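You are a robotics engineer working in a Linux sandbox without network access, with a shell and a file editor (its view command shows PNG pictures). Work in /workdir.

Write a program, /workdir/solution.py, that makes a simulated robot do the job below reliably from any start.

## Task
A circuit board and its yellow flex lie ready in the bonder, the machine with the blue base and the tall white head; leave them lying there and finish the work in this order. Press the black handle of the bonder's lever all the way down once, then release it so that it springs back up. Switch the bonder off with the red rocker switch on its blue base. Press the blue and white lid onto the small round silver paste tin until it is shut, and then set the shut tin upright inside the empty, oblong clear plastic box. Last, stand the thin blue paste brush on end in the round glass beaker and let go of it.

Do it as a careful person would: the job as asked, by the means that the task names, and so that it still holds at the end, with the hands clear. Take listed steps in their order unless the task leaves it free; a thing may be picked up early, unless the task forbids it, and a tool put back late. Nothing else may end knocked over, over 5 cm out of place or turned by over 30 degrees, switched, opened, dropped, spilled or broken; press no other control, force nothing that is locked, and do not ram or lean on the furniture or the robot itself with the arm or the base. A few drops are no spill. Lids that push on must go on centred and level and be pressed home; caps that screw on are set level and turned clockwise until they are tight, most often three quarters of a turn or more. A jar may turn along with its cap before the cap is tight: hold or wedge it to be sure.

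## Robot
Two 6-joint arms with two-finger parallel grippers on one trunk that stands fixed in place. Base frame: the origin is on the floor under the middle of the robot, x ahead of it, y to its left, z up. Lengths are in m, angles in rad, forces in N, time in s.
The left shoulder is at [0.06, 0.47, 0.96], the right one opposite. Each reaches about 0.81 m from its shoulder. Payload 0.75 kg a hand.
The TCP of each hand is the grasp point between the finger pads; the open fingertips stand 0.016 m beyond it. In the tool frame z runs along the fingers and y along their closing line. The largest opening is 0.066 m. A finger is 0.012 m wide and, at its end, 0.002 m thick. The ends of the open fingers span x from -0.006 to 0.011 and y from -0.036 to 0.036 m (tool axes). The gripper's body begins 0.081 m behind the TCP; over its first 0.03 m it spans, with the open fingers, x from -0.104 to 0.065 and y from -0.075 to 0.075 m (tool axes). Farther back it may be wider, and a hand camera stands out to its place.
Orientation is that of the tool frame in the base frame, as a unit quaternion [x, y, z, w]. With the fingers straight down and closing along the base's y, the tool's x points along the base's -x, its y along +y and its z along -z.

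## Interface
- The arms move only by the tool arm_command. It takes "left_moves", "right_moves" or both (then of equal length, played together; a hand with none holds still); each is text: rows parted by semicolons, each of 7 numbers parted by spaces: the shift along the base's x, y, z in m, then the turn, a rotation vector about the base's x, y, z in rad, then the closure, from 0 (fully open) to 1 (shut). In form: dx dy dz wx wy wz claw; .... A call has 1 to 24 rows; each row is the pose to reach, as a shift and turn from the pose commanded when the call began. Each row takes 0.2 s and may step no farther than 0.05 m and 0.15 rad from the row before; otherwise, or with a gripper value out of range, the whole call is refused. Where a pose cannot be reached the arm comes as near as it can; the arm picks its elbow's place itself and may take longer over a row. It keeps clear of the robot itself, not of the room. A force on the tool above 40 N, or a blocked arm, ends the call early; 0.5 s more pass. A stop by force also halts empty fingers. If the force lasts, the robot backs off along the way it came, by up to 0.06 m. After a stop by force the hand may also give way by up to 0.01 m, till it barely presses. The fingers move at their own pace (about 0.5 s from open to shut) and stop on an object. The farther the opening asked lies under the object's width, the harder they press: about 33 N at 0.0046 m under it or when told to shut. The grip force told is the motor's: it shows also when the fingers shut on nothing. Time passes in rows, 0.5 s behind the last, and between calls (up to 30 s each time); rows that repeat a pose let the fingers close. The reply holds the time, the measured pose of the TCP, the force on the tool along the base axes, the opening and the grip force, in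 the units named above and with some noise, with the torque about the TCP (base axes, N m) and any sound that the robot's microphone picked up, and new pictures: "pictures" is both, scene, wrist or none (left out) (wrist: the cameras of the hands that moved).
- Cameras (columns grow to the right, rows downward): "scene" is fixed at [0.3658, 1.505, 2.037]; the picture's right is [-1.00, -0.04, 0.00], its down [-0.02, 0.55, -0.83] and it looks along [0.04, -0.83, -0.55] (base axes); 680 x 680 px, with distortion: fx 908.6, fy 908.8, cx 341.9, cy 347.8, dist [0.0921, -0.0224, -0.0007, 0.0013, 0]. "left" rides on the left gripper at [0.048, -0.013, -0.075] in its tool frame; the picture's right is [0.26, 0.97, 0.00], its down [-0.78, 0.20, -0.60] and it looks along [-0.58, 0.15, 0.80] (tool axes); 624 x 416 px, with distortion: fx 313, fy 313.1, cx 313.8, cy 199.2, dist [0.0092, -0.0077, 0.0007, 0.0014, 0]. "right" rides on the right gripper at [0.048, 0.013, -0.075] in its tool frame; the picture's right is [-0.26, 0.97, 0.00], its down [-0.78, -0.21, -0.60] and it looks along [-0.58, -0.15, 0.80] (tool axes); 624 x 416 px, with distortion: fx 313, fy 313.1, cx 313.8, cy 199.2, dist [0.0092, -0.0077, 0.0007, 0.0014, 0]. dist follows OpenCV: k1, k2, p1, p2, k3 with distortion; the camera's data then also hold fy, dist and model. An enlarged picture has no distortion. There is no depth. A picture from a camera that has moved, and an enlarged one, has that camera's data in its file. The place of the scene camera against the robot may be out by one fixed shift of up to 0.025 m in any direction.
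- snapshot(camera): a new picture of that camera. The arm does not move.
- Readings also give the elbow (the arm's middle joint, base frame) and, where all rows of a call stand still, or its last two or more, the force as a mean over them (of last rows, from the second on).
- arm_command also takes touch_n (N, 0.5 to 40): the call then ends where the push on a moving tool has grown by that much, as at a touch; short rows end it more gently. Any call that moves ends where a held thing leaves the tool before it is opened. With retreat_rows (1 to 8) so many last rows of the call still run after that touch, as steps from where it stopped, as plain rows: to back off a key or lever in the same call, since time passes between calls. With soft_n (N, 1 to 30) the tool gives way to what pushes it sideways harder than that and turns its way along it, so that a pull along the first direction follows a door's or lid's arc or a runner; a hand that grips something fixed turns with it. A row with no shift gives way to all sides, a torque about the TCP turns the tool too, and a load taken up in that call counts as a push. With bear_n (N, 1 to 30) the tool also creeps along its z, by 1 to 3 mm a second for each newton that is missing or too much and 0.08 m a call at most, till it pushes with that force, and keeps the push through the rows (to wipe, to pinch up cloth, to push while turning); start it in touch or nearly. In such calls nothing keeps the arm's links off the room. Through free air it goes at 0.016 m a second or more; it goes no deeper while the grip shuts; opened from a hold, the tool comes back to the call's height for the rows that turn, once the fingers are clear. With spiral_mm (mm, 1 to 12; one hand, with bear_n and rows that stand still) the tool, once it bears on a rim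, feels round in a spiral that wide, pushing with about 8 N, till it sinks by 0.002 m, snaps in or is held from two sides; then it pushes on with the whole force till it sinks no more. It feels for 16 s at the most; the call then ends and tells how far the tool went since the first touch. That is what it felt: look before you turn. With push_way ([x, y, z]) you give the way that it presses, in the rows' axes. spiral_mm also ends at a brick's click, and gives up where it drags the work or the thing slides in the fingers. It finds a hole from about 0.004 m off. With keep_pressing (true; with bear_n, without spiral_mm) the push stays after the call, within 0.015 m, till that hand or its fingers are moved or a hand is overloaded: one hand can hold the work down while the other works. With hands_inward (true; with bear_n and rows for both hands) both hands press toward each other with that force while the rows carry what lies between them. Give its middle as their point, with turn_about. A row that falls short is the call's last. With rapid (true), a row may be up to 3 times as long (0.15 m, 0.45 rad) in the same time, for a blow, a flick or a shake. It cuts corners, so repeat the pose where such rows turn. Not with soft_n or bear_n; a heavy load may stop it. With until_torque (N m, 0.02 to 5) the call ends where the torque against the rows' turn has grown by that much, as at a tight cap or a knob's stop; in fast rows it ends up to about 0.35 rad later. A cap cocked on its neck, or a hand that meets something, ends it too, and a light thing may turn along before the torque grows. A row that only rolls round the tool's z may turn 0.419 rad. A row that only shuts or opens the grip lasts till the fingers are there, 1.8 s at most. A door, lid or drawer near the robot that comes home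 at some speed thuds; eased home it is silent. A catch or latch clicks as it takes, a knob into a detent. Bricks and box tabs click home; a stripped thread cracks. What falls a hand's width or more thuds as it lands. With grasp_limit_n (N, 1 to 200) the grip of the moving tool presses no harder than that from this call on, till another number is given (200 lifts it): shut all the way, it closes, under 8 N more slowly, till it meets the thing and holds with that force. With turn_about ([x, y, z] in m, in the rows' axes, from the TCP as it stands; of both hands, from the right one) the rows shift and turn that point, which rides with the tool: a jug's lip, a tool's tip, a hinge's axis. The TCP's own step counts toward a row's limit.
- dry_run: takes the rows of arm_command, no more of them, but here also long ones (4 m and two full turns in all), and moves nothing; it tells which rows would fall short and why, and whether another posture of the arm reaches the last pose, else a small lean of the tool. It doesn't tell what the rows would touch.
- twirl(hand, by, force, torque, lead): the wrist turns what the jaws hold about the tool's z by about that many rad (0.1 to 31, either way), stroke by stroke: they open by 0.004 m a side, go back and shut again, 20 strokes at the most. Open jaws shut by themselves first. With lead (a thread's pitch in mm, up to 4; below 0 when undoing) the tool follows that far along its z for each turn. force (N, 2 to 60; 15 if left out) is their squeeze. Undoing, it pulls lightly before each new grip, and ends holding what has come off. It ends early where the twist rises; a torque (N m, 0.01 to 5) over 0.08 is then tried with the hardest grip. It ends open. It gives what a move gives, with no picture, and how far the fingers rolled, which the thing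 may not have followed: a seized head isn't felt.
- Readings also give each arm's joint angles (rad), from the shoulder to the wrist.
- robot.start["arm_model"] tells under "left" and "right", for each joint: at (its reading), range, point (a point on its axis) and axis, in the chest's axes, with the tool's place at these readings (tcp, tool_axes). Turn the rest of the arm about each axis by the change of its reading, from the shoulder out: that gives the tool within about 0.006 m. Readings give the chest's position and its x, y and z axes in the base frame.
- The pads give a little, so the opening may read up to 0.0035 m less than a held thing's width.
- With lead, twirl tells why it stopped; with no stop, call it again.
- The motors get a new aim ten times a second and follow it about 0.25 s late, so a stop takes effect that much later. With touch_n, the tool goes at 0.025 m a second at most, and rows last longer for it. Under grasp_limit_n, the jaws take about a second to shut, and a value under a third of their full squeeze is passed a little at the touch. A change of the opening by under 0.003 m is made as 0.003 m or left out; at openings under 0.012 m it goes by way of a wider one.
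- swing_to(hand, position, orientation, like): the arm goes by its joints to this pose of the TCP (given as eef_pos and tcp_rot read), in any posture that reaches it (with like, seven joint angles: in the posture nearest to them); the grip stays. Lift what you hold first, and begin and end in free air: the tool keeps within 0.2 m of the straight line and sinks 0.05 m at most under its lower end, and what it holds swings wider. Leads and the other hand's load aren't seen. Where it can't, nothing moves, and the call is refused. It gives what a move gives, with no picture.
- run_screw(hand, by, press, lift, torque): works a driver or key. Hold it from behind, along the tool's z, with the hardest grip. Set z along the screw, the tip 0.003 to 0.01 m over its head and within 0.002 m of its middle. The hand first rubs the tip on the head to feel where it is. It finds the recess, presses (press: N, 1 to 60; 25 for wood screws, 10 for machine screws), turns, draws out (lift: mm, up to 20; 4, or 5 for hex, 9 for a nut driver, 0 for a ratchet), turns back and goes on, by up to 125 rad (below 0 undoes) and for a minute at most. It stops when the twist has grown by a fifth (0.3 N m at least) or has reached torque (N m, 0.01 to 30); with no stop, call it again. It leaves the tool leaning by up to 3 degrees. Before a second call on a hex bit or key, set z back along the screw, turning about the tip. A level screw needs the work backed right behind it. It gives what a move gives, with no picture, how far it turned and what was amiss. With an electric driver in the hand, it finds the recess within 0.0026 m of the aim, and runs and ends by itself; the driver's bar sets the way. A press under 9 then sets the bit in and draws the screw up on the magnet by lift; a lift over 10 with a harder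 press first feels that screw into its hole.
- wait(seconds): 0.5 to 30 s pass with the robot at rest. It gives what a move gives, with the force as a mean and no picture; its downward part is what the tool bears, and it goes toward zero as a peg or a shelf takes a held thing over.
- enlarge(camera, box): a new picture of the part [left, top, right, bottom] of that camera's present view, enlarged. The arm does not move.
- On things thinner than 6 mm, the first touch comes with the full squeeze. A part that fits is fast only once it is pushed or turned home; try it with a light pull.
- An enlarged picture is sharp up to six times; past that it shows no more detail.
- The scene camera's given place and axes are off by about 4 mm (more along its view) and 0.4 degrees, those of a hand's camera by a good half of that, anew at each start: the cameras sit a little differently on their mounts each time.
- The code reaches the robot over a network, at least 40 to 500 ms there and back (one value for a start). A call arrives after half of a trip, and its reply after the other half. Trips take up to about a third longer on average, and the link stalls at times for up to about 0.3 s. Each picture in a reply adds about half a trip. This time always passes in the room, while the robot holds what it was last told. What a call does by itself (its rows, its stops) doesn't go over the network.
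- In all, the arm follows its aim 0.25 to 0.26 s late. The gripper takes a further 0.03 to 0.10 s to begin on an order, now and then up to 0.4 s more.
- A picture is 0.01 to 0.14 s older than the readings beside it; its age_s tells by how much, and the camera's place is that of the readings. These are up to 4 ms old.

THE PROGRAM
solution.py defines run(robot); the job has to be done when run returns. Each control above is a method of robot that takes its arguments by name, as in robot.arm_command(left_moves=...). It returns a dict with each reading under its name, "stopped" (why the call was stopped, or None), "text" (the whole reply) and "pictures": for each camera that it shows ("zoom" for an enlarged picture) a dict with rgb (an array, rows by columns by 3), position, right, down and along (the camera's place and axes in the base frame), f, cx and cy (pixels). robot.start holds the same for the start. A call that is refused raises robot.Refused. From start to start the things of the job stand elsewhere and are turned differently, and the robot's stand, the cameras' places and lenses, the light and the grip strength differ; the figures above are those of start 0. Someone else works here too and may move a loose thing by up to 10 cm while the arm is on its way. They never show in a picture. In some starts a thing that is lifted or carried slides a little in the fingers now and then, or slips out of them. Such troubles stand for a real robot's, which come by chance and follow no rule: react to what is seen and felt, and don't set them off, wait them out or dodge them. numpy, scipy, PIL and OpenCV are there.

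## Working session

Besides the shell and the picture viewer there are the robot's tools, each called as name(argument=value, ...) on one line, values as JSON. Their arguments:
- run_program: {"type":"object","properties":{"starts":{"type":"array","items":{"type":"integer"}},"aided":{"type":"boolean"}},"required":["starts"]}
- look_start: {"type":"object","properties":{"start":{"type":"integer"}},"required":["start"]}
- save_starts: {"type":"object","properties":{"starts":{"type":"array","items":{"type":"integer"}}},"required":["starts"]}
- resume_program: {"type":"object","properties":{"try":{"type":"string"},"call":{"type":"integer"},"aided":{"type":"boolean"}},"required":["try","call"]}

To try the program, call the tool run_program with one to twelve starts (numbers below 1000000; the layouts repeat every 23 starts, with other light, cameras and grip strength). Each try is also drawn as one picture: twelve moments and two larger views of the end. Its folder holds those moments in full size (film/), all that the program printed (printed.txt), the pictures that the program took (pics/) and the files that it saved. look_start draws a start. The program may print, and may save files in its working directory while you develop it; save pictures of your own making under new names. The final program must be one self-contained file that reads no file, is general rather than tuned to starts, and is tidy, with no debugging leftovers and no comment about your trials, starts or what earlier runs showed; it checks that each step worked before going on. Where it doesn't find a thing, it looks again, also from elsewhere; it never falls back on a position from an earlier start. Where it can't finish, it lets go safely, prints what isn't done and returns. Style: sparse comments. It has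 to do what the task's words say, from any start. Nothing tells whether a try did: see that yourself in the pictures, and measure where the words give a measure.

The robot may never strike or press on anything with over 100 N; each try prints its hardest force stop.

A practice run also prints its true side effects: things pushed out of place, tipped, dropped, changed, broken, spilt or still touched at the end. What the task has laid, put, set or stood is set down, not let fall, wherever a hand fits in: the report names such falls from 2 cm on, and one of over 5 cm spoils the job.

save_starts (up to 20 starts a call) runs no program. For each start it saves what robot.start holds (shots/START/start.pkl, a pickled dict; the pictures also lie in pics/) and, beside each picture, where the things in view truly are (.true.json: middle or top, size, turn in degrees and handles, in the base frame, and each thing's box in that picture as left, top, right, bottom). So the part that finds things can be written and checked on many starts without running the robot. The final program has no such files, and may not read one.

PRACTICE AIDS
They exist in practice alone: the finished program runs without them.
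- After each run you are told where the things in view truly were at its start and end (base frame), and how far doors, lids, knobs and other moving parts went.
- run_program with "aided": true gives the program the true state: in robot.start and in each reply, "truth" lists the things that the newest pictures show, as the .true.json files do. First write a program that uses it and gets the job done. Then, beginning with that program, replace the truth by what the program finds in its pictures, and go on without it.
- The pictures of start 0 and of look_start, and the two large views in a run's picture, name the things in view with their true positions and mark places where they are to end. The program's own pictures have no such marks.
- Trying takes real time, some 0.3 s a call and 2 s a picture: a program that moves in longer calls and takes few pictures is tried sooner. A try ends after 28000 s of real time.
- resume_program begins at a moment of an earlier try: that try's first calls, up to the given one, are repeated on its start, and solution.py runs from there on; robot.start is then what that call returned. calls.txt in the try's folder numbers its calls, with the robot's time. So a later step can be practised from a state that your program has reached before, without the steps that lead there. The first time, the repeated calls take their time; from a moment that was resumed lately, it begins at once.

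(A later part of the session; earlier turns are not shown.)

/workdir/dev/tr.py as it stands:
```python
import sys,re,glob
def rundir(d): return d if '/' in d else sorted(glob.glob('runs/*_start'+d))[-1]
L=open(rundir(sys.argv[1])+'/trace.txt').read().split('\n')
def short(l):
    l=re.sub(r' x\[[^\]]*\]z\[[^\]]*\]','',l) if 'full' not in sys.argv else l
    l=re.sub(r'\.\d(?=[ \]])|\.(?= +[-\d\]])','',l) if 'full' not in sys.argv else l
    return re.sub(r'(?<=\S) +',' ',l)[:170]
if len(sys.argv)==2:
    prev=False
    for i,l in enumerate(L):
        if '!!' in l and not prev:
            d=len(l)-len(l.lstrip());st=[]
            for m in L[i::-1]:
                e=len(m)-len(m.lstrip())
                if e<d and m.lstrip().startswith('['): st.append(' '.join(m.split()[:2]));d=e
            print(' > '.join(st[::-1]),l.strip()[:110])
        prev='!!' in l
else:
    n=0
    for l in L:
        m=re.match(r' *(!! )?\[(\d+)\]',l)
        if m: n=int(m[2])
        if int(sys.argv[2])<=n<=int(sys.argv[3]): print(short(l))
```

run_program(starts=[329,333,334,335,336,337,338,339,340,341,342,343])

```text
start 329: the program ran to its end; ended at 403 s after 218 calls; force stops 0; side effects: none; picture: runs/031_start329/film.png
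truly, at the start (base frame, m): bonder lever middle [0.588, 0.215, 1.205], turned to -0.0 degrees (shut 0.0, open 62.0); bonder heater switch middle [0.575, 0.49, 0.906], turned to 9.0 degrees (shut -9.0, open 9.0); bonding paste tin middle [0.495, 0.082, 0.858], turned 9.0 degrees; chip box top [0.411, 0.39, 0.854], turned -20.0 degrees; paste brush middle [0.372, 0.125, 0.855], turned 114.0 degrees; lab beaker middle [0.422, -0.182, 0.897], turned -137.0 degrees; lidded parts box middle [0.411, 0.39, 0.88], turned -20.0 degrees; heat tape roll middle [0.39, 0.66, 0.855], turned -90.0 degrees; test button middle [0.606, -0.375, 0.894], slid to -0.0 (shut 0.0, open 0.003); bonder head middle [0.66, 0.3, 1.021], slid to 0.0 (shut 0.0, open 0.043); curled end of the flex middle [0.512, 0.701, 0.851], turned to 1.3 degrees (shut 0.0, open 80.0); clear tape roll middle [0.39, 0.78, 0.856], turned -90.0 degrees; preheater dial middle [0.561, -0.7, 0.884], turned to 0.0 degrees (shut 0.0, open 270.0); middle of the flex middle [0.525, 0.7, 0.85], turned to 0.0 degrees (shut 0.0, open 80.0); job card middle [0.4, -0.78, 0.85], turned -87.0 degrees; driver flex middle [0.642, 0.313, 0.913], turned -90.0 degrees
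truly, at the end (base frame, m): bonder lever middle [0.588, 0.215, 1.205], turned to -0.0 degrees (shut 0.0, open 62.0); bonder heater switch middle [0.575, 0.49, 0.906], turned to -9.0 degrees (shut -9.0, open 9.0); chip box top [0.411, 0.39, 0.854], turned -20.0 degrees; paste brush middle [0.429, -0.154, 0.95], turned 80.0 degrees; lab beaker middle [0.422, -0.182, 0.897], turned -137.0 degrees; lidded parts box middle [0.411, 0.39, 0.88], turned -20.0 degrees; paste tin lid middle [0.413, 0.386, 0.869], turned -7.0 degrees; heat tape roll middle [0.39, 0.66, 0.855], turned -90.0 degrees; test button middle [0.606, -0.375, 0.894], slid to -0.0 (shut 0.0, open 0.003); bonder head middle [0.66, 0.3, 1.021], slid to 0.0 (shut 0.0, open 0.043); preheater dial middle [0.561, -0.7, 0.884], turned to 0.0 degrees (shut 0.0, open 270.0)
truly, parts that move: bonder lever turns from 0 (shut) to 62 (open) degrees: -0 at the start, -0 to 62 on the way, -0 at the end; bonder heater switch turns from -9 (shut) to 9 (open) degrees: 9 at the start, -9 to 9 on the way, -9 at the end; test button slides from 0 (shut) to 3 (open) mm: -0 at the start, -0 to -0 on the way, -0 at the end; bonder head slides from 0 (shut) to 43 (open) mm: 0 at the start, 0 to 43 on the way, 0 at the end; curled end of the flex turns from 0 (shut) to 80 (open) degrees: 1.3 at the start, 1.3 to 1.3 on the way, 1.3 at the end; preheater dial turns from 0 (shut) to 270 (open) degrees: 0 at the start, 0 to 0 on the way, 0 at the end; middle of the flex turns from 0 (shut) to 80 (open) degrees: 0 at the start, 0 to 0 on the way, 0 at the end; tester power switch turns from -9 (shut) to 9 (open) degrees: -9 at the start, -9 to -9 on the way, -9 at the end
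All steps are done.

start 333: the program ran to its end; ended at 357 s after 183 calls; force stops 0; side effects: none; picture: runs/031_start333/film.png
truly, at the start (base frame, m): bonder lever middle [0.588, 0.165, 1.205], turned to -0.0 degrees (shut 0.0, open 62.0); bonder heater switch middle [0.575, 0.44, 0.906], turned to 9.0 degrees (shut -9.0, open 9.0); bonding paste tin middle [0.486, 0.101, 0.858], turned -127.0 degrees; chip box top [0.473, 0.36, 0.854], turned 93.0 degrees; paste brush middle [0.394, 0.001, 0.855], turned -98.0 degrees; lab beaker middle [0.467, -0.261, 0.897], turned 123.0 degrees; heat tape roll middle [0.39, 0.61, 0.855], turned -90.0 degrees; lidded parts box middle [0.473, 0.36, 0.88], turned 93.0 degrees; test button middle [0.606, -0.425, 0.894], slid to -0.0 (shut 0.0, open 0.003); clear tape roll middle [0.39, 0.73, 0.856], turned -90.0 degrees; curled end of the flex middle [0.512, 0.651, 0.851], turned to 1.3 degrees (shut 0.0, open 80.0); middle of the flex middle [0.525, 0.65, 0.85], turned to 0.0 degrees (shut 0.0, open 80.0); driver flex middle [0.538, 0.649, 0.85], turned 175.0 degrees; bonder head middle [0.66, 0.25, 1.021], slid to 0.0 (shut 0.0, open 0.043)
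truly, at the end (base frame, m): bonder lever middle [0.588, 0.165, 1.205], turned to -0.0 degrees (shut 0.0, open 62.0); bonder heater switch middle [0.575, 0.44, 0.906], turned to -9.0 degrees (shut -9.0, open 9.0); bonding paste tin middle [0.474, 0.358, 0.862], turned 75.0 degrees; chip box top [0.473, 0.36, 0.854], turned 93.0 degrees; paste brush middle [0.471, -0.231, 0.951], turned 82.0 degrees; lab beaker middle [0.467, -0.261, 0.897], turned 123.0 degrees; heat tape roll middle [0.39, 0.61, 0.855], turned -90.0 degrees; lidded parts box middle [0.473, 0.36, 0.88], turned 93.0 degrees; paste tin lid middle [0.474, 0.358, 0.869], turned 112.0 degrees; test button middle [0.606, -0.425, 0.894], slid to -0.0 (shut 0.0, open 0.003); clear tape roll middle [0.39, 0.73, 0.856], turned -90.0 degrees; curled end of the flex middle [0.512, 0.651, 0.851], turned to 1.3 degrees (shut 0.0, open 80.0); middle of the flex middle [0.525, 0.65, 0.85], turned to 0.0 degrees (shut 0.0, open 80.0); driver flex middle [0.538, 0.649, 0.85], turned 175.0 degrees; bonder head middle [0.66, 0.25, 1.021], slid to 0.0 (shut 0.0, open 0.043)
truly, parts that move: bonder lever turns from 0 (shut) to 62 (open) degrees: -0 at the start, -0 to 62 on the way, -0 at the end; bonder heater switch turns from -9 (shut) to 9 (open) degrees: 9 at the start, -9 to 9 on the way, -9 at the end; test button slides from 0 (shut) to 3 (open) mm: -0 at the start, -0 to -0 on the way, -0 at the end; curled end of the flex turns from 0 (shut) to 80 (open) degrees: 1.3 at the start, 1.3 to 1.3 on the way, 1.3 at the end; middle of the flex turns from 0 (shut) to 80 (open) degrees: 0 at the start, 0 to 0 on the way, 0 at the end; bonder head slides from 0 (shut) to 43 (open) mm: 0 at the start, 0 to 43 on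 the way, 0 at the end; preheater dial turns from 0 (shut) to 270 (open) degrees: 0 at the start, 0 to 0 on the way, 0 at the end; tester lid turns from 0 (shut) to 100 (open) degrees: 100 at the start, 100 to 100 on the way, 100 at the end
All steps are done.

start 334: the program ran to its end; ended at 302 s after 174 calls; force stops 0; side effects: none; picture: runs/031_start334/film.png
truly, at the start (base frame, m): bonder lever middle [0.588, 0.165, 1.205], turned to -0.0 degrees (shut 0.0, open 62.0); bonder heater switch middle [0.575, 0.44, 0.906], turned to 9.0 degrees (shut -9.0, open 9.0); bonding paste tin middle [0.451, 0.161, 0.858], turned -146.0 degrees; chip box top [0.446, 0.347, 0.854], turned 77.0 degrees; paste brush middle [0.419, -0.099, 0.855], turned -4.0 degrees; lab beaker middle [0.41, -0.187, 0.897], turned 56.0 degrees; lidded parts box middle [0.446, 0.347, 0.88], turned 77.0 degrees; heat tape roll middle [0.39, 0.61, 0.855], turned -90.0 degrees; test button middle [0.606, -0.425, 0.894], slid to -0.0 (shut 0.0, open 0.003); clear tape roll middle [0.39, 0.73, 0.856], turned -90.0 degrees; curled end of the flex middle [0.512, 0.651, 0.851], turned to 1.3 degrees (shut 0.0, open 80.0); middle of the flex middle [0.525, 0.65, 0.85], turned to 0.0 degrees (shut 0.0, open 80.0); driver flex middle [0.538, 0.649, 0.85], turned 175.0 degrees; bonder head middle [0.66, 0.25, 1.021], slid to 0.0 (shut 0.0, open 0.043)
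truly, at the end (base frame, m): bonder lever middle [0.588, 0.165, 1.205], turned to -0.0 degrees (shut 0.0, open 62.0); bonder heater switch middle [0.575, 0.44, 0.906], turned to -9.0 degrees (shut -9.0, open 9.0); bonding paste tin middle [0.446, 0.346, 0.862], turned -125.0 degrees; chip box top [0.446, 0.347, 0.854], turned 77.0 degrees; paste brush middle [0.414, -0.156, 0.95], turned 82.0 degrees; lab beaker middle [0.41, -0.188, 0.897], turned 56.0 degrees; lidded parts box middle [0.446, 0.347, 0.88], turned 77.0 degrees; paste tin lid middle [0.446, 0.346, 0.869], turned -36.0 degrees; heat tape roll middle [0.39, 0.61, 0.855], turned -90.0 degrees; test button middle [0.606, -0.425, 0.894], slid to -0.0 (shut 0.0, open 0.003); clear tape roll middle [0.39, 0.73, 0.856], turned -90.0 degrees; curled end of the flex middle [0.512, 0.651, 0.851], turned to 1.3 degrees (shut 0.0, open 80.0); middle of the flex middle [0.525, 0.65, 0.85], turned to 0.0 degrees (shut 0.0, open 80.0); driver flex middle [0.538, 0.649, 0.85], turned 175.0 degrees; bonder head middle [0.66, 0.25, 1.021], slid to 0.0 (shut 0.0, open 0.043)
truly, parts that move: bonder lever turns from 0 (shut) to 62 (open) degrees: -0 at the start, -0 to 62 on the way, -0 at the end; bonder heater switch turns from -9 (shut) to 9 (open) degrees: 9 at the start, -9 to 9 on the way, -9 at the end; test button slides from 0 (shut) to 3 (open) mm: -0 at the start, -0 to -0 on the way, -0 at the end; curled end of the flex turns from 0 (shut) to 80 (open) degrees: 1.3 at the start, 1.3 to 1.3 on the way, 1.3 at the end; middle of the flex turns from 0 (shut) to 80 (open) degrees: 0 at the start, 0 to 0 on the way, 0 at the end; bonder head slides from 0 (shut) to 43 (open) mm: 0 at the start, 0 to 43 on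 the way, 0 at the end; preheater dial turns from 0 (shut) to 270 (open) degrees: 0 at the start, 0 to 0 on the way, 0 at the end; tester lid turns from 0 (shut) to 100 (open) degrees: 100 at the start, 100 to 100 on the way, 100 at the end
All steps are done.

start 335: the program ran to its end; ended at 320 s after 181 calls; force stops 0; side effects: none; picture: runs/031_start335/film.png
truly, at the start (base frame, m): bonder lever middle [0.588, 0.165, 1.205], turned to -0.0 degrees (shut 0.0, open 62.0); bonder heater switch middle [0.575, 0.44, 0.906], turned to 9.0 degrees (shut -9.0, open 9.0); bonding paste tin middle [0.418, 0.146, 0.858], turned -69.0 degrees; chip box top [0.451, 0.304, 0.854], turned -61.0 degrees; paste brush middle [0.4, -0.034, 0.855], turned 93.0 degrees; lab beaker middle [0.444, -0.28, 0.897], turned 86.0 degrees; heat tape roll middle [0.39, 0.61, 0.855], turned -90.0 degrees; lidded parts box middle [0.451, 0.304, 0.88], turned -61.0 degrees; test button middle [0.606, -0.425, 0.894], slid to -0.0 (shut 0.0, open 0.003); clear tape roll middle [0.39, 0.73, 0.856], turned -90.0 degrees; curled end of the flex middle [0.512, 0.651, 0.851], turned to 1.3 degrees (shut 0.0, open 80.0); middle of the flex middle [0.525, 0.65, 0.85], turned to 0.0 degrees (shut 0.0, open 80.0); driver flex middle [0.538, 0.649, 0.85], turned 175.0 degrees; bonder head middle [0.66, 0.25, 1.021], slid to 0.0 (shut 0.0, open 0.043)
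truly, at the end (base frame, m): bonder lever middle [0.588, 0.165, 1.205], turned to -0.0 degrees (shut 0.0, open 62.0); bonder heater switch middle [0.575, 0.44, 0.906], turned to -9.0 degrees (shut -9.0, open 9.0); bonding paste tin middle [0.453, 0.303, 0.862], turned 17.0 degrees; chip box top [0.452, 0.304, 0.854], turned -61.0 degrees; paste brush middle [0.446, -0.248, 0.951], turned 80.0 degrees; lab beaker middle [0.444, -0.28, 0.897], turned 86.0 degrees; heat tape roll middle [0.39, 0.61, 0.855], turned -90.0 degrees; lidded parts box middle [0.452, 0.304, 0.88], turned -61.0 degrees; paste tin lid middle [0.453, 0.303, 0.869], turned 42.0 degrees; test button middle [0.606, -0.425, 0.894], slid to -0.0 (shut 0.0, open 0.003); clear tape roll middle [0.39, 0.73, 0.856], turned -90.0 degrees; curled end of the flex middle [0.512, 0.651, 0.851], turned to 1.3 degrees (shut 0.0, open 80.0); middle of the flex middle [0.525, 0.65, 0.85], turned to 0.0 degrees (shut 0.0, open 80.0); driver flex middle [0.538, 0.649, 0.85], turned 175.0 degrees; bonder head middle [0.66, 0.25, 1.021], slid to 0.0 (shut 0.0, open 0.043)
truly, parts that move: bonder lever turns from 0 (shut) to 62 (open) degrees: -0 at the start, -0 to 62 on the way, -0 at the end; bonder heater switch turns from -9 (shut) to 9 (open) degrees: 9 at the start, -9 to 9 on the way, -9 at the end; test button slides from 0 (shut) to 3 (open) mm: -0 at the start, -0 to -0 on the way, -0 at the end; curled end of the flex turns from 0 (shut) to 80 (open) degrees: 1.3 at the start, 1.3 to 1.3 on the way, 1.3 at the end; middle of the flex turns from 0 (shut) to 80 (open) degrees: 0 at the start, 0 to 0 on the way, 0 at the end; bonder head slides from 0 (shut) to 43 (open) mm: 0 at the start, 0 to 43 on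 the way, 0 at the end; preheater dial turns from 0 (shut) to 270 (open) degrees: 0 at the start, 0 to 0 on the way, 0 at the end; tester lid turns from 0 (shut) to 100 (open) degrees: 100 at the start, 100 to 100 on the way, 100 at the end
All steps are done.

start 336: the program ran to its end; ended at 388 s after 207 calls; force stops 0; side effects: none; picture: runs/031_start336/film.png
truly, at the start (base frame, m): bonder lever middle [0.638, 0.165, 1.205], turned to -0.0 degrees (shut 0.0, open 62.0); bonder heater switch middle [0.625, 0.44, 0.906], turned to 9.0 degrees (shut -9.0, open 9.0); bonding paste tin middle [0.499, 0.151, 0.858], turned -140.0 degrees; chip box top [0.468, 0.304, 0.854], turned 5.0 degrees; paste brush middle [0.456, 0.023, 0.855], turned 177.0 degrees; lab beaker middle [0.5, -0.3, 0.897], turned -66.0 degrees; heat tape roll middle [0.44, 0.61, 0.855], turned -90.0 degrees; lidded parts box middle [0.468, 0.304, 0.88], turned 5.0 degrees; clear tape roll middle [0.44, 0.73, 0.856], turned -90.0 degrees; curled end of the flex middle [0.562, 0.651, 0.851], turned to 1.3 degrees (shut 0.0, open 80.0); test button middle [0.656, -0.425, 0.894], slid to -0.0 (shut 0.0, open 0.003)
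truly, at the end (base frame, m): bonder lever middle [0.638, 0.165, 1.205], turned to -0.0 degrees (shut 0.0, open 62.0); bonder heater switch middle [0.625, 0.44, 0.906], turned to -9.0 degrees (shut -9.0, open 9.0); chip box top [0.468, 0.304, 0.854], turned 4.0 degrees; paste brush middle [0.504, -0.272, 0.95], turned 83.0 degrees; lab beaker middle [0.5, -0.3, 0.897], turned -66.0 degrees; heat tape roll middle [0.44, 0.61, 0.855], turned -90.0 degrees; lidded parts box middle [0.468, 0.304, 0.88], turned 4.0 degrees; paste tin lid middle [0.478, 0.304, 0.869], turned -177.0 degrees; clear tape roll middle [0.44, 0.73, 0.856], turned -90.0 degrees; curled end of the flex middle [0.562, 0.651, 0.851], turned to 1.3 degrees (shut 0.0, open 80.0); test button middle [0.656, -0.425, 0.894], slid to -0.0 (shut 0.0, open 0.003)
truly, parts that move: bonder lever turns from 0 (shut) to 62 (open) degrees: -0 at the start, -0 to 62 on the way, -0 at the end; bonder heater switch turns from -9 (shut) to 9 (open) degrees: 9 at the start, -9 to 9 on the way, -9 at the end; curled end of the flex turns from 0 (shut) to 80 (open) degrees: 1.3 at the start, 1.3 to 1.3 on the way, 1.3 at the end; test button slides from 0 (shut) to 3 (open) mm: -0 at the start, -0 to -0 on the way, -0 at the end; preheater dial turns from 0 (shut) to 270 (open) degrees: 0 at the start, 0 to 0 on the way, 0 at the end; tester power switch turns from -9 (shut) to 9 (open) degrees: -9 at the start, -9 to -9 on the way, -9 at the end; bonder head slides from 0 (shut) to 43 (open) mm: 0 at the start, 0 to 43 on the way, 0 at the end; hot bar slides from 0 (shut) to 3 (open) mm: -0 at the start, -0 to 0.9 on the way, -0 at the end
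All steps are done.

start 337: the program ran to its end; ended at 390 s after 185 calls; force stops 0; side effects: none; picture: runs/031_start337/film.png
truly, at the start (base frame, m): bonder lever middle [0.588, 0.165, 1.205], turned to -0.0 degrees (shut 0.0, open 62.0); bonder heater switch middle [0.575, 0.44, 0.906], turned to 9.0 degrees (shut -9.0, open 9.0); bonding paste tin middle [0.499, 0.115, 0.858], turned -98.0 degrees; chip box top [0.419, 0.327, 0.854], turned 83.0 degrees; paste brush middle [0.435, 0.063, 0.855], turned -98.0 degrees; lab beaker middle [0.443, -0.276, 0.897], turned -104.0 degrees; lidded parts box middle [0.419, 0.327, 0.88], turned 83.0 degrees; heat tape roll middle [0.39, 0.61, 0.855], turned -90.0 degrees; clear tape roll middle [0.39, 0.73, 0.856], turned -90.0 degrees; test button middle [0.606, -0.425, 0.894], slid to -0.0 (shut 0.0, open 0.003); curled end of the flex middle [0.512, 0.651, 0.851], turned to 1.3 degrees (shut 0.0, open 80.0); middle of the flex middle [0.525, 0.65, 0.85], turned to 0.0 degrees (shut 0.0, open 80.0); driver flex middle [0.538, 0.649, 0.85], turned 175.0 degrees; bonder head middle [0.66, 0.25, 1.021], slid to 0.0 (shut 0.0, open 0.043)
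truly, at the end (base frame, m): bonder lever middle [0.588, 0.165, 1.205], turned to -0.0 degrees (shut 0.0, open 62.0); bonder heater switch middle [0.575, 0.44, 0.906], turned to -9.0 degrees (shut -9.0, open 9.0); bonding paste tin middle [0.421, 0.325, 0.862], turned 67.0 degrees; chip box top [0.419, 0.327, 0.854], turned 83.0 degrees; paste brush middle [0.451, -0.247, 0.949], turned 80.0 degrees; lab beaker middle [0.443, -0.276, 0.897], turned -104.0 degrees; lidded parts box middle [0.419, 0.327, 0.88], turned 83.0 degrees; heat tape roll middle [0.39, 0.61, 0.855], turned -90.0 degrees; paste tin lid middle [0.421, 0.325, 0.869], turned 99.0 degrees; clear tape roll middle [0.39, 0.73, 0.856], turned -90.0 degrees; test button middle [0.606, -0.425, 0.894], slid to -0.0 (shut 0.0, open 0.003); curled end of the flex middle [0.512, 0.651, 0.851], turned to 1.3 degrees (shut 0.0, open 80.0); middle of the flex middle [0.525, 0.65, 0.85], turned to 0.0 degrees (shut 0.0, open 80.0); driver flex middle [0.538, 0.649, 0.85], turned 175.0 degrees; bonder head middle [0.66, 0.25, 1.021], slid to 0.0 (shut 0.0, open 0.043)
truly, parts that move: bonder lever turns from 0 (shut) to 62 (open) degrees: -0 at the start, -0 to 62 on the way, -0 at the end; bonder heater switch turns from -9 (shut) to 9 (open) degrees: 9 at the start, -9 to 9 on the way, -9 at the end; test button slides from 0 (shut) to 3 (open) mm: -0 at the start, -0 to -0 on the way, -0 at the end; curled end of the flex turns from 0 (shut) to 80 (open) degrees: 1.3 at the start, 1.3 to 1.3 on the way, 1.3 at the end; middle of the flex turns from 0 (shut) to 80 (open) degrees: 0 at the start, 0 to 0 on the way, 0 at the end; bonder head slides from 0 (shut) to 43 (open) mm: 0 at the start, 0 to 43 on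 the way, 0 at the end; preheater dial turns from 0 (shut) to 270 (open) degrees: 0 at the start, 0 to 0 on the way, 0 at the end; tester lid turns from 0 (shut) to 100 (open) degrees: 100 at the start, 100 to 100 on the way, 100 at the end
All steps are done.

start 338: the program ran to its end; ended at 397 s after 188 calls; force stops 0; side effects: none; picture: runs/031_start338/film.png
truly, at the start (base frame, m): bonder lever middle [0.588, 0.165, 1.205], turned to -0.0 degrees (shut 0.0, open 62.0); bonder heater switch middle [0.575, 0.44, 0.906], turned to 9.0 degrees (shut -9.0, open 9.0); bonding paste tin middle [0.456, 0.06, 0.858], turned -141.0 degrees; chip box top [0.435, 0.246, 0.854], turned -75.0 degrees; paste brush middle [0.365, -0.12, 0.855], turned 111.0 degrees; lab beaker middle [0.447, -0.294, 0.897], turned -99.0 degrees; heat tape roll middle [0.39, 0.61, 0.855], turned -90.0 degrees; lidded parts box middle [0.435, 0.246, 0.88], turned -75.0 degrees; clear tape roll middle [0.39, 0.73, 0.856], turned -90.0 degrees; test button middle [0.606, -0.425, 0.894], slid to -0.0 (shut 0.0, open 0.003); curled end of the flex middle [0.512, 0.651, 0.851], turned to 1.3 degrees (shut 0.0, open 80.0); middle of the flex middle [0.525, 0.65, 0.85], turned to 0.0 degrees (shut 0.0, open 80.0); driver flex middle [0.538, 0.649, 0.85], turned 175.0 degrees; bonder head middle [0.66, 0.25, 1.021], slid to 0.0 (shut 0.0, open 0.043)
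truly, at the end (base frame, m): bonder lever middle [0.588, 0.165, 1.205], turned to -0.0 degrees (shut 0.0, open 62.0); bonder heater switch middle [0.575, 0.44, 0.906], turned to -9.0 degrees (shut -9.0, open 9.0); bonding paste tin middle [0.438, 0.243, 0.862], turned 158.0 degrees; chip box top [0.435, 0.246, 0.854], turned -75.0 degrees; paste brush middle [0.453, -0.264, 0.949], turned 81.0 degrees; lab beaker middle [0.447, -0.294, 0.897], turned -99.0 degrees; heat tape roll middle [0.39, 0.61, 0.855], turned -90.0 degrees; lidded parts box middle [0.435, 0.246, 0.88], turned -75.0 degrees; paste tin lid middle [0.438, 0.243, 0.869], turned -149.0 degrees; test button middle [0.606, -0.425, 0.894], slid to -0.0 (shut 0.0, open 0.003); clear tape roll middle [0.39, 0.73, 0.856], turned -90.0 degrees; curled end of the flex middle [0.512, 0.651, 0.851], turned to 1.3 degrees (shut 0.0, open 80.0); middle of the flex middle [0.525, 0.65, 0.85], turned to 0.0 degrees (shut 0.0, open 80.0); driver flex middle [0.538, 0.649, 0.85], turned 175.0 degrees; bonder head middle [0.66, 0.25, 1.021], slid to 0.0 (shut 0.0, open 0.043)
truly, parts that move: bonder lever turns from 0 (shut) to 62 (open) degrees: -0 at the start, -0 to 62 on the way, -0 at the end; bonder heater switch turns from -9 (shut) to 9 (open) degrees: 9 at the start, -9 to 9 on the way, -9 at the end; test button slides from 0 (shut) to 3 (open) mm: -0 at the start, -0 to -0 on the way, -0 at the end; curled end of the flex turns from 0 (shut) to 80 (open) degrees: 1.3 at the start, 1.3 to 1.3 on the way, 1.3 at the end; middle of the flex turns from 0 (shut) to 80 (open) degrees: 0 at the start, 0 to 0 on the way, 0 at the end; bonder head slides from 0 (shut) to 43 (open) mm: 0 at the start, 0 to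 43 on the way, 0 at the end; preheater dial turns from 0 (shut) to 270 (open) degrees: 0 at the start, 0 to 0 on the way, 0 at the end; tester lid turns from 0 (shut) to 100 (open) degrees: 100 at the start, 100 to 100 on the way, 100 at the end
All steps are done.

start 339: the program ran to its end; ended at 346 s after 187 calls; force stops 0; side effects: none; picture: runs/031_start339/film.png
truly, at the start (base frame, m): bonder lever middle [0.638, 0.165, 1.205], turned to -0.0 degrees (shut 0.0, open 62.0); bonder heater switch middle [0.625, 0.44, 0.906], turned to 9.0 degrees (shut -9.0, open 9.0); bonding paste tin middle [0.472, 0.076, 0.858], turned -112.0 degrees; chip box top [0.453, 0.235, 0.854], turned 121.0 degrees; paste brush middle [0.47, -0.106, 0.855], turned 83.0 degrees; lab beaker middle [0.559, -0.322, 0.897], turned 61.0 degrees; heat tape roll middle [0.44, 0.61, 0.855], turned -90.0 degrees; lidded parts box middle [0.453, 0.235, 0.88], turned 121.0 degrees; clear tape roll middle [0.44, 0.73, 0.856], turned -90.0 degrees; curled end of the flex middle [0.562, 0.651, 0.851], turned to 1.3 degrees (shut 0.0, open 80.0); test button middle [0.656, -0.425, 0.894], slid to -0.0 (shut 0.0, open 0.003)
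truly, at the end (base frame, m): bonder lever middle [0.638, 0.165, 1.205], turned to -0.0 degrees (shut 0.0, open 62.0); bonder heater switch middle [0.625, 0.44, 0.906], turned to -9.0 degrees (shut -9.0, open 9.0); chip box top [0.453, 0.235, 0.854], turned 121.0 degrees; paste brush middle [0.564, -0.291, 0.951], turned 78.0 degrees; lab beaker middle [0.559, -0.322, 0.897], turned 61.0 degrees; heat tape roll middle [0.44, 0.61, 0.855], turned -90.0 degrees; lidded parts box middle [0.453, 0.235, 0.88], turned 121.0 degrees; paste tin lid middle [0.456, 0.231, 0.869], turned -125.0 degrees; clear tape roll middle [0.44, 0.73, 0.856], turned -90.0 degrees; curled end of the flex middle [0.562, 0.651, 0.851], turned to 1.3 degrees (shut 0.0, open 80.0)
truly, parts that move: bonder lever turns from 0 (shut) to 62 (open) degrees: -0 at the start, -0 to 62 on the way, -0 at the end; bonder heater switch turns from -9 (shut) to 9 (open) degrees: 9 at the start, -9 to 9 on the way, -9 at the end; curled end of the flex turns from 0 (shut) to 80 (open) degrees: 1.3 at the start, 1.3 to 1.3 on the way, 1.3 at the end; test button slides from 0 (shut) to 3 (open) mm: -0 at the start, -0 to -0 on the way, -0 at the end; preheater dial turns from 0 (shut) to 270 (open) degrees: 0 at the start, 0 to 0 on the way, 0 at the end; tester power switch turns from -9 (shut) to 9 (open) degrees: -9 at the start, -9 to -9 on the way, -9 at the end; bonder head slides from 0 (shut) to 43 (open) mm: 0 at the start, 0 to 43 on the way, 0 at the end; hot bar slides from 0 (shut) to 3 (open) mm: -0 at the start, -0 to 0.9 on the way, -0 at the end
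All steps are done.

start 340: the program ran to its end; ended at 387 s after 184 calls; force stops 0; side effects: none; picture: runs/031_start340/film.png
truly, at the start (base frame, m): bonder lever middle [0.588, 0.215, 1.205], turned to -0.0 degrees (shut 0.0, open 62.0); bonder heater switch middle [0.575, 0.49, 0.906], turned to 9.0 degrees (shut -9.0, open 9.0); bonding paste tin middle [0.394, 0.071, 0.858], turned -7.0 degrees; chip box top [0.396, 0.312, 0.854], turned -142.0 degrees; paste brush middle [0.444, -0.053, 0.855], turned -174.0 degrees; lab beaker middle [0.391, -0.199, 0.897], turned -116.0 degrees; lidded parts box middle [0.396, 0.312, 0.88], turned -142.0 degrees; heat tape roll middle [0.39, 0.66, 0.855], turned -90.0 degrees; test button middle [0.606, -0.375, 0.894], slid to -0.0 (shut 0.0, open 0.003); bonder head middle [0.66, 0.3, 1.021], slid to 0.0 (shut 0.0, open 0.043); hot bar middle [0.66, 0.3, 0.976], slid to -0.0 (shut 0.0, open 0.003); curled end of the flex middle [0.512, 0.701, 0.851], turned to 1.3 degrees (shut 0.0, open 80.0); clear tape roll middle [0.39, 0.78, 0.856], turned -90.0 degrees; preheater dial middle [0.561, -0.7, 0.884], turned to 0.0 degrees (shut 0.0, open 270.0); middle of the flex middle [0.525, 0.7, 0.85], turned to 0.0 degrees (shut 0.0, open 80.0); driver flex middle [0.642, 0.313, 0.913], turned -90.0 degrees
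truly, at the end (base frame, m): bonder lever middle [0.588, 0.215, 1.205], turned to -0.0 degrees (shut 0.0, open 62.0); bonder heater switch middle [0.575, 0.49, 0.906], turned to -9.0 degrees (shut -9.0, open 9.0); bonding paste tin middle [0.397, 0.311, 0.862], turned -3.0 degrees; chip box top [0.396, 0.312, 0.854], turned -142.0 degrees; paste brush middle [0.397, -0.171, 0.95], turned 81.0 degrees; lab beaker middle [0.391, -0.199, 0.897], turned -116.0 degrees; lidded parts box middle [0.396, 0.312, 0.88], turned -142.0 degrees; paste tin lid middle [0.397, 0.311, 0.869], turned -93.0 degrees; heat tape roll middle [0.39, 0.66, 0.855], turned -90.0 degrees; test button middle [0.606, -0.375, 0.894], slid to -0.0 (shut 0.0, open 0.003); bonder head middle [0.66, 0.3, 1.021], slid to 0.0 (shut 0.0, open 0.043); hot bar middle [0.66, 0.3, 0.976], slid to -0.0 (shut 0.0, open 0.003); curled end of the flex middle [0.512, 0.701, 0.851], turned to 1.3 degrees (shut 0.0, open 80.0); clear tape roll middle [0.39, 0.78, 0.856], turned -90.0 degrees; middle of the flex middle [0.525, 0.7, 0.85], turned to 0.0 degrees (shut 0.0, open 80.0); driver flex middle [0.642, 0.313, 0.913], turned -90.0 degrees
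truly, parts that move: bonder lever turns from 0 (shut) to 62 (open) degrees: -0 at the start, -0 to 62 on the way, -0 at the end; bonder heater switch turns from -9 (shut) to 9 (open) degrees: 9 at the start, -9 to 9 on the way, -9 at the end; test button slides from 0 (shut) to 3 (open) mm: -0 at the start, -0 to -0 on the way, -0 at the end; bonder head slides from 0 (shut) to 43 (open) mm: 0 at the start, 0 to 43 on the way, 0 at the end; hot bar slides from 0 (shut) to 3 (open) mm: -0 at the start, -0 to 0.9 on the way, -0 at the end; curled end of the flex turns from 0 (shut) to 80 (open) degrees: 1.3 at the start, 1.3 to 1.3 on the way, 1.3 at the end; preheater dial turns from 0 (shut) to 270 (open) degrees: 0 at the start, 0 to 0 on the way, 0 at the end; middle of the flex turns from 0 (shut) to 80 (open) degrees: 0 at the start, 0 to 0 on the way, 0 at the end
All steps are done.

start 341: the program ran to its end; ended at 369 s after 186 calls; force stops 0; side effects: none; picture: runs/031_start341/film.png
truly, at the start (base frame, m): bonder lever middle [0.588, 0.265, 1.205], turned to -0.0 degrees (shut 0.0, open 62.0); bonder heater switch middle [0.575, 0.54, 0.906], turned to 9.0 degrees (shut -9.0, open 9.0); bonding paste tin middle [0.473, 0.186, 0.858], turned -104.0 degrees; chip box top [0.395, 0.341, 0.854], turned 133.0 degrees; paste brush middle [0.406, 0.105, 0.855], turned -82.0 degrees; lab beaker middle [0.426, -0.171, 0.897], turned -33.0 degrees; lidded parts box middle [0.395, 0.341, 0.88], turned 133.0 degrees; heat tape roll middle [0.39, 0.71, 0.855], turned -90.0 degrees; bonder head middle [0.66, 0.35, 1.021], slid to 0.0 (shut 0.0, open 0.043); job card middle [0.4, -0.73, 0.85], turned -87.0 degrees; preheater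 dial middle [0.561, -0.65, 0.884], turned to 0.0 degrees (shut 0.0, open 270.0); hot bar middle [0.66, 0.35, 0.976], slid to -0.0 (shut 0.0, open 0.003); test button middle [0.606, -0.325, 0.894], slid to -0.0 (shut 0.0, open 0.003); driver flex middle [0.642, 0.363, 0.913], turned -90.0 degrees; middle of the flex middle [0.642, 0.35, 0.913], turned to 0.0 degrees (shut 0.0, open 80.0); curled end of the flex middle [0.642, 0.337, 0.915], turned to 1.3 degrees (shut 0.0, open 80.0)
truly, at the end (base frame, m): bonder lever middle [0.588, 0.265, 1.205], turned to -0.0 degrees (shut 0.0, open 62.0); bonder heater switch middle [0.575, 0.54, 0.906], turned to -9.0 degrees (shut -9.0, open 9.0); chip box top [0.395, 0.341, 0.854], turned 133.0 degrees; paste brush middle [0.428, -0.142, 0.95], turned 87.0 degrees; lab beaker middle [0.426, -0.171, 0.897], turned -33.0 degrees; lidded parts box middle [0.395, 0.341, 0.88], turned 133.0 degrees; paste tin lid middle [0.398, 0.339, 0.869], turned 10.0 degrees; heat tape roll middle [0.39, 0.71, 0.855], turned -90.0 degrees; bonder head middle [0.66, 0.35, 1.021], slid to 0.0 (shut 0.0, open 0.043); job card middle [0.4, -0.73, 0.85], turned -87.0 degrees; hot bar middle [0.66, 0.35, 0.976], slid to -0.0 (shut 0.0, open 0.003); preheater dial middle [0.561, -0.65, 0.884], turned to 0.0 degrees (shut 0.0, open 270.0); test button middle [0.606, -0.325, 0.894], slid to -0.0 (shut 0.0, open 0.003); driver flex middle [0.642, 0.363, 0.913], turned -90.0 degrees; middle of the flex middle [0.642, 0.35, 0.913], turned to 0.0 degrees (shut 0.0, open 80.0); curled end of the flex middle [0.642, 0.337, 0.915], turned to 1.3 degrees (shut 0.0, open 80.0)
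truly, parts that move: bonder lever turns from 0 (shut) to 62 (open) degrees: -0 at the start, -0 to 62 on the way, -0 at the end; bonder heater switch turns from -9 (shut) to 9 (open) degrees: 9 at the start, -9 to 9 on the way, -9 at the end; bonder head slides from 0 (shut) to 43 (open) mm: 0 at the start, 0 to 43 on the way, 0 at the end; preheater dial turns from 0 (shut) to 270 (open) degrees: 0 at the start, 0 to 0 on the way, 0 at the end; hot bar slides from 0 (shut) to 3 (open) mm: -0 at the start, -0 to 0.9 on the way, -0 at the end; test button slides from 0 (shut) to 3 (open) mm: -0 at the start, -0 to -0 on the way, -0 at the end; middle of the flex turns from 0 (shut) to 80 (open) degrees: 0 at the start, 0 to 0 on the way, 0 at the end; curled end of the flex turns from 0 (shut) to 80 (open) degrees: 1.3 at the start, 1.3 to 1.3 on the way, 1.3 at the end
All steps are done.

start 342: the program ran to its end; ended at 516 s after 226 calls; force stops 0; side effects: none; picture: runs/031_start342/film.png
truly, at the start (base frame, m): bonder lever middle [0.588, 0.165, 1.205], turned to -0.0 degrees (shut 0.0, open 62.0); bonder heater switch middle [0.575, 0.44, 0.906], turned to 9.0 degrees (shut -9.0, open 9.0); bonding paste tin middle [0.463, 0.187, 0.858], turned -117.0 degrees; chip box top [0.39, 0.342, 0.854], turned 139.0 degrees; paste brush middle [0.394, 0.043, 0.855], turned 57.0 degrees; lab beaker middle [0.377, -0.248, 0.897], turned 63.0 degrees; lidded parts box middle [0.39, 0.342, 0.88], turned 139.0 degrees; heat tape roll middle [0.39, 0.61, 0.855], turned -90.0 degrees; test button middle [0.606, -0.425, 0.894], slid to -0.0 (shut 0.0, open 0.003); clear tape roll middle [0.39, 0.73, 0.856], turned -90.0 degrees;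 curled end of the flex middle [0.512, 0.651, 0.851], turned to 1.3 degrees (shut 0.0, open 80.0); middle of the flex middle [0.525, 0.65, 0.85], turned to 0.0 degrees (shut 0.0, open 80.0); driver flex middle [0.538, 0.649, 0.85], turned 175.0 degrees; bonder head middle [0.66, 0.25, 1.021], slid to 0.0 (shut 0.0, open 0.043)
truly, at the end (base frame, m): bonder lever middle [0.588, 0.165, 1.205], turned to -0.0 degrees (shut 0.0, open 62.0); bonder heater switch middle [0.575, 0.44, 0.906], turned to -9.0 degrees (shut -9.0, open 9.0); bonding paste tin middle [0.391, 0.34, 0.862], turned -11.0 degrees; chip box top [0.391, 0.342, 0.854], turned 139.0 degrees; paste brush middle [0.384, -0.217, 0.951], turned 79.0 degrees; lab beaker middle [0.377, -0.248, 0.897], turned 63.0 degrees; lidded parts box middle [0.391, 0.342, 0.88], turned 139.0 degrees; paste tin lid middle [0.391, 0.34, 0.869], turned 97.0 degrees; heat tape roll middle [0.39, 0.61, 0.855], turned -90.0 degrees; test button middle [0.606, -0.425, 0.894], slid to -0.0 (shut 0.0, open 0.003); clear tape roll middle [0.39, 0.73, 0.856], turned -90.0 degrees; bonder head middle [0.66, 0.25, 1.021], slid to 0.0 (shut 0.0, open 0.043)
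truly, parts that move: bonder lever turns from 0 (shut) to 62 (open) degrees: -0 at the start, -0 to 62 on the way, -0 at the end; bonder heater switch turns from -9 (shut) to 9 (open) degrees: 9 at the start, -9 to 9 on the way, -9 at the end; test button slides from 0 (shut) to 3 (open) mm: -0 at the start, -0 to -0 on the way, -0 at the end; curled end of the flex turns from 0 (shut) to 80 (open) degrees: 1.3 at the start, 1.3 to 1.3 on the way, 1.3 at the end; middle of the flex turns from 0 (shut) to 80 (open) degrees: 0 at the start, 0 to 0 on the way, 0 at the end; bonder head slides from 0 (shut) to 43 (open) mm: 0 at the start, 0 to 43 on the way, 0 at the end; preheater dial turns from 0 (shut) to 270 (open) degrees: 0 at the start, 0 to 0 on the way, 0 at the end; tester lid turns from 0 (shut) to 100 (open) degrees: 100 at the start, 100 to 100 on the way, 100 at the end
Trouble: the brush has moved
All steps are done.

start 343: the program ran to its end; ended at 349 s after 183 calls; force stops 0; side effects: none; picture: runs/031_start343/film.png
truly, at the start (base frame, m): bonder lever middle [0.588, 0.165, 1.205], turned to -0.0 degrees (shut 0.0, open 62.0); bonder heater switch middle [0.575, 0.44, 0.906], turned to 9.0 degrees (shut -9.0, open 9.0); bonding paste tin middle [0.492, 0.07, 0.858], turned 152.0 degrees; chip box top [0.396, 0.284, 0.854], turned -53.0 degrees; paste brush middle [0.416, -0.005, 0.855], turned 95.0 degrees; lab beaker middle [0.399, -0.251, 0.897], turned 31.0 degrees; heat tape roll middle [0.39, 0.61, 0.855], turned -90.0 degrees; lidded parts box middle [0.396, 0.284, 0.88], turned -53.0 degrees; test button middle [0.606, -0.425, 0.894], slid to -0.0 (shut 0.0, open 0.003); clear tape roll middle [0.39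, 0.73, 0.856], turned -90.0 degrees; curled end of the flex middle [0.512, 0.651, 0.851], turned to 1.3 degrees (shut 0.0, open 80.0); middle of the flex middle [0.525, 0.65, 0.85], turned to 0.0 degrees (shut 0.0, open 80.0); driver flex middle [0.538, 0.649, 0.85], turned 175.0 degrees; bonder head middle [0.66, 0.25, 1.021], slid to 0.0 (shut 0.0, open 0.043)
truly, at the end (base frame, m): bonder lever middle [0.588, 0.165, 1.205], turned to -0.0 degrees (shut 0.0, open 62.0); bonder heater switch middle [0.575, 0.44, 0.906], turned to -9.0 degrees (shut -9.0, open 9.0); bonding paste tin middle [0.398, 0.279, 0.862], turned -138.0 degrees; chip box top [0.396, 0.284, 0.854], turned -53.0 degrees; paste brush middle [0.403, -0.22, 0.951], turned 79.0 degrees; lab beaker middle [0.399, -0.251, 0.897], turned 31.0 degrees; heat tape roll middle [0.39, 0.61, 0.855], turned -90.0 degrees; lidded parts box middle [0.396, 0.284, 0.88], turned -53.0 degrees; paste tin lid middle [0.398, 0.279, 0.869], turned 3.0 degrees; test button middle [0.606, -0.425, 0.894], slid to -0.0 (shut 0.0, open 0.003); clear tape roll middle [0.39, 0.73, 0.856], turned -90.0 degrees; curled end of the flex middle [0.512, 0.651, 0.851], turned to 1.3 degrees (shut 0.0, open 80.0); middle of the flex middle [0.525, 0.65, 0.85], turned to 0.0 degrees (shut 0.0, open 80.0); driver flex middle [0.538, 0.649, 0.85], turned 175.0 degrees; bonder head middle [0.66, 0.25, 1.021], slid to 0.0 (shut 0.0, open 0.043)
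truly, parts that move: bonder lever turns from 0 (shut) to 62 (open) degrees: -0 at the start, -0 to 62 on the way, -0 at the end; bonder heater switch turns from -9 (shut) to 9 (open) degrees: 9 at the start, -9 to 9 on the way, -9 at the end; test button slides from 0 (shut) to 3 (open) mm: -0 at the start, -0 to -0 on the way, -0 at the end; curled end of the flex turns from 0 (shut) to 80 (open) degrees: 1.3 at the start, 1.3 to 1.3 on the way, 1.3 at the end; middle of the flex turns from 0 (shut) to 80 (open) degrees: 0 at the start, 0 to 0 on the way, 0 at the end; bonder head slides from 0 (shut) to 43 (open) mm: 0 at the start, 0 to 43 on the way, 0 at the end; preheater dial turns from 0 (shut) to 270 (open) degrees: 0 at the start, 0 to 0 on the way, 0 at the end; tester lid turns from 0 (shut) to 100 (open) degrees: 100 at the start, 100 to 100 on the way, 100 at the end
All steps are done.
```

```bash
cd /workdir && export PYTHONPATH=$PYTHONPATH:dev; cp -r parts parts_bak8; python3 dev/tr.py 342; grep -n "has moved" -B22 runs/031_start342/trace.txt | head -24 | cut -c1-150; echo; python3 dev/tr.py 336; grep -n "box_tin" -A400 runs/031_start336/trace.txt | grep -A30 "bring" | cut -c1-170 | head -40
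```

```text
[136] stand_brush > [140] fetch > [144] pick !! [152] Trouble('the brush has moved')
161-  [140] find_missing
162-  [140] find brush
163-   [140] sighting brush ([393.4  55.3 847.8] 1.047) 0.240
164-    [140] travel right q0.00,-0.35,1.59,0.08,1.85,-0.03
165-    [141] travel left q-0.72,0.06,1.84,-0.12,0.76,0.25
166-    [143] survey . brush
167-     -> (brush)
168-    [143] inspect left brush
169-     [143] examine left brush 0.300
170-      -> ([393.7  43.1 847.8] 0.972)
171-     -> ([393.7  43.1 847.8] 0.972)
172-    -> ([393.7  43.1 847.8] 0.972)
173-   -> ([393.7  43.1 847.8] 0.972)
174-  [144] pick right brush ([23.1  0.  18.3] x[-90.    0.  -43.5]z[ 43.5   0.  -90. ]) (([393.7  43.1 882.8] x[56.3 82.6  0. ]z[  0.   0. 100.]) ([3
175-   [145] travel left q0.00,-0.34,1.59,-0.01,1.92,0.01
176-   [146] travel right q1.00,0.77,0.97,-0.02,0.95,0.04
177-   [149] survey .
178-    -> ()
179-   [149] examine right brush 0.200
180-    -> ([377.4  52.9 847.8] 1.032)
181-   [151] examine right brush 0.200
182-    -> ([411.5 114.  847.8] 1.062)
183:   !! [152] Trouble('the brush has moved')
184:  !! [152] Trouble('the brush has moved')

150- [148] bring left box .
151-  [148] carry left (([467.4 302.  929.5] x[  8.1 -99.7   0. ]z[  0.   0. 100.]) ([467.4 302.  854.5] x[  8.1 -99.7   0. ]z[  0.   0. 100.]))
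152-   [148] travel left q-0.39,0.35,1.48,0.01,1.32,1.10
153-    -> None held ([469.  301.6 928.1] x[  8.6 -99.6   0.2]z[  0.6   0.3 100. ]) hold [ 4.6 -0.4 18.6] 0.0544 snap
154-   -> None held ([469.  301.6 928.1] x[  8.6 -99.6   0.2]z[  0.6   0.3 100. ]) hold [ 4.6 -0.4 18.6] 0.0544 snap
155-  [149] still_there left box 0.150 0.025
156-   [149] inspect left box 0.150
157-    [149] examine left box 0.150
158-     -> ([473.1 305.3 840.4] 0.066) held ([469.  301.6 928.1] x[  8.6 -99.6   0.2]z[  0.6   0.3 100. ]) hold [ 4.6 -0.4 18.6] 0.0544 snap
159-    -> ([473.1 305.3 840.4] 0.066) held ([469.  301.6 928.1] x[  8.6 -99.6   0.2]z[  0.6   0.3 100. ]) hold [ 4.6 -0.4 18.6] 0.0544 snap
160-   -> True held ([469.  301.6 928.1] x[  8.6 -99.6   0.2]z[  0.6   0.3 100. ]) hold [ 4.6 -0.4 18.6] 0.0544 snap
161-  -> (([473.1 305.3 919.4] x[  6.6 -99.8   0. ]z[  0.   0. 100.]) ([473.1 305.3 844.4] x[  6.6 -99.8   0. ]z[  0.   0. 100.])) held ([469.  301.6 928.1] x[  8.6 -99.6
162- [150] line_up left [473.1 305.3 919.4] x[  6.6 -99.8   0. ]z[  0.   0. 100.] 0.002
163-  [150] remeasure left
164-   -> None held ([469.  301.7 928.1] x[  8.6 -99.6   0.2]z[  0.6   0.3 100. ]) hold [ 4.6 -0.4 18.6] 0.0544 snap
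165-  [152] remeasure left
166-   -> None held ([473.1 305.5 916.3] x[  7.  -99.8   0.1]z[  1.1   0.1 100. ]) hold [ 4.6 -0.4 18.6] 0.0544 snap
167-  -> None held ([473.1 305.5 916.3] x[  7.  -99.8   0.1]z[  1.1   0.1 100. ]) hold [ 4.6 -0.4 18.6] 0.0544 snap
168- [153] set_down left ([473.1 305.3 844.4] x[  6.6 -99.8   0. ]z[  0.   0. 100.]) 0.085
169-  [158] let_go left 0.085
170-   [158] forget_load left
171- [160] inspect left shut tin
172-  [160] examine left shut tin 0.300
173-   -> ([478.4 303.5 854.8] -1.507)
174-  -> ([478.4 303.5 854.8] -1.507)
175- [161] inspect left box
176-  [161] examine left box 0.300
177-   -> ([468.8 303.6 849.4] 0.084)
178-  -> ([468.8 303.6 849.4] 0.084)
179- [162] tin_in_box
180-  -> True
```

```bash
cd /workdir && export PYTHONPATH=$PYTHONPATH:dev; python3 dev/see.py 342:144,149,150,152 336:150; python3 dev/tr.py 342 152 190 | grep -A1 "examine\|pick" | grep -v "^--" | cut -c1-110
```

```text
    [154] examine right beaker 0.300
     -> ([ 373 -247 851] 0.000)
     [158] examine left brush 0.300
      -> ([414 102 847] 1.002)
   [159] pick left brush ([26 0 16 ]) (([414 102 882]) ([414 102 847]))
    [160] travel left q-0.76,0.58,1.25,0.00,1.31,-1.76
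    [162] examine left brush 0.200
     -> ([414 107 847] 1.017)
    [164] examine left brush 0.200
     -> ([416 108 847] 1.032)
    [172] examine left brush 0.200
     -> ([415 106 850] 1.032)
     [187] examine left brush 0.300
      -> ([434 104 847] -2.103)
  [188] pick right brush ([23 -0 18]) (([434 104 882]) ([434 104 847]))
   [189] travel left q0.00,-0.34,1.59,-0.01,1.92,0.01
```

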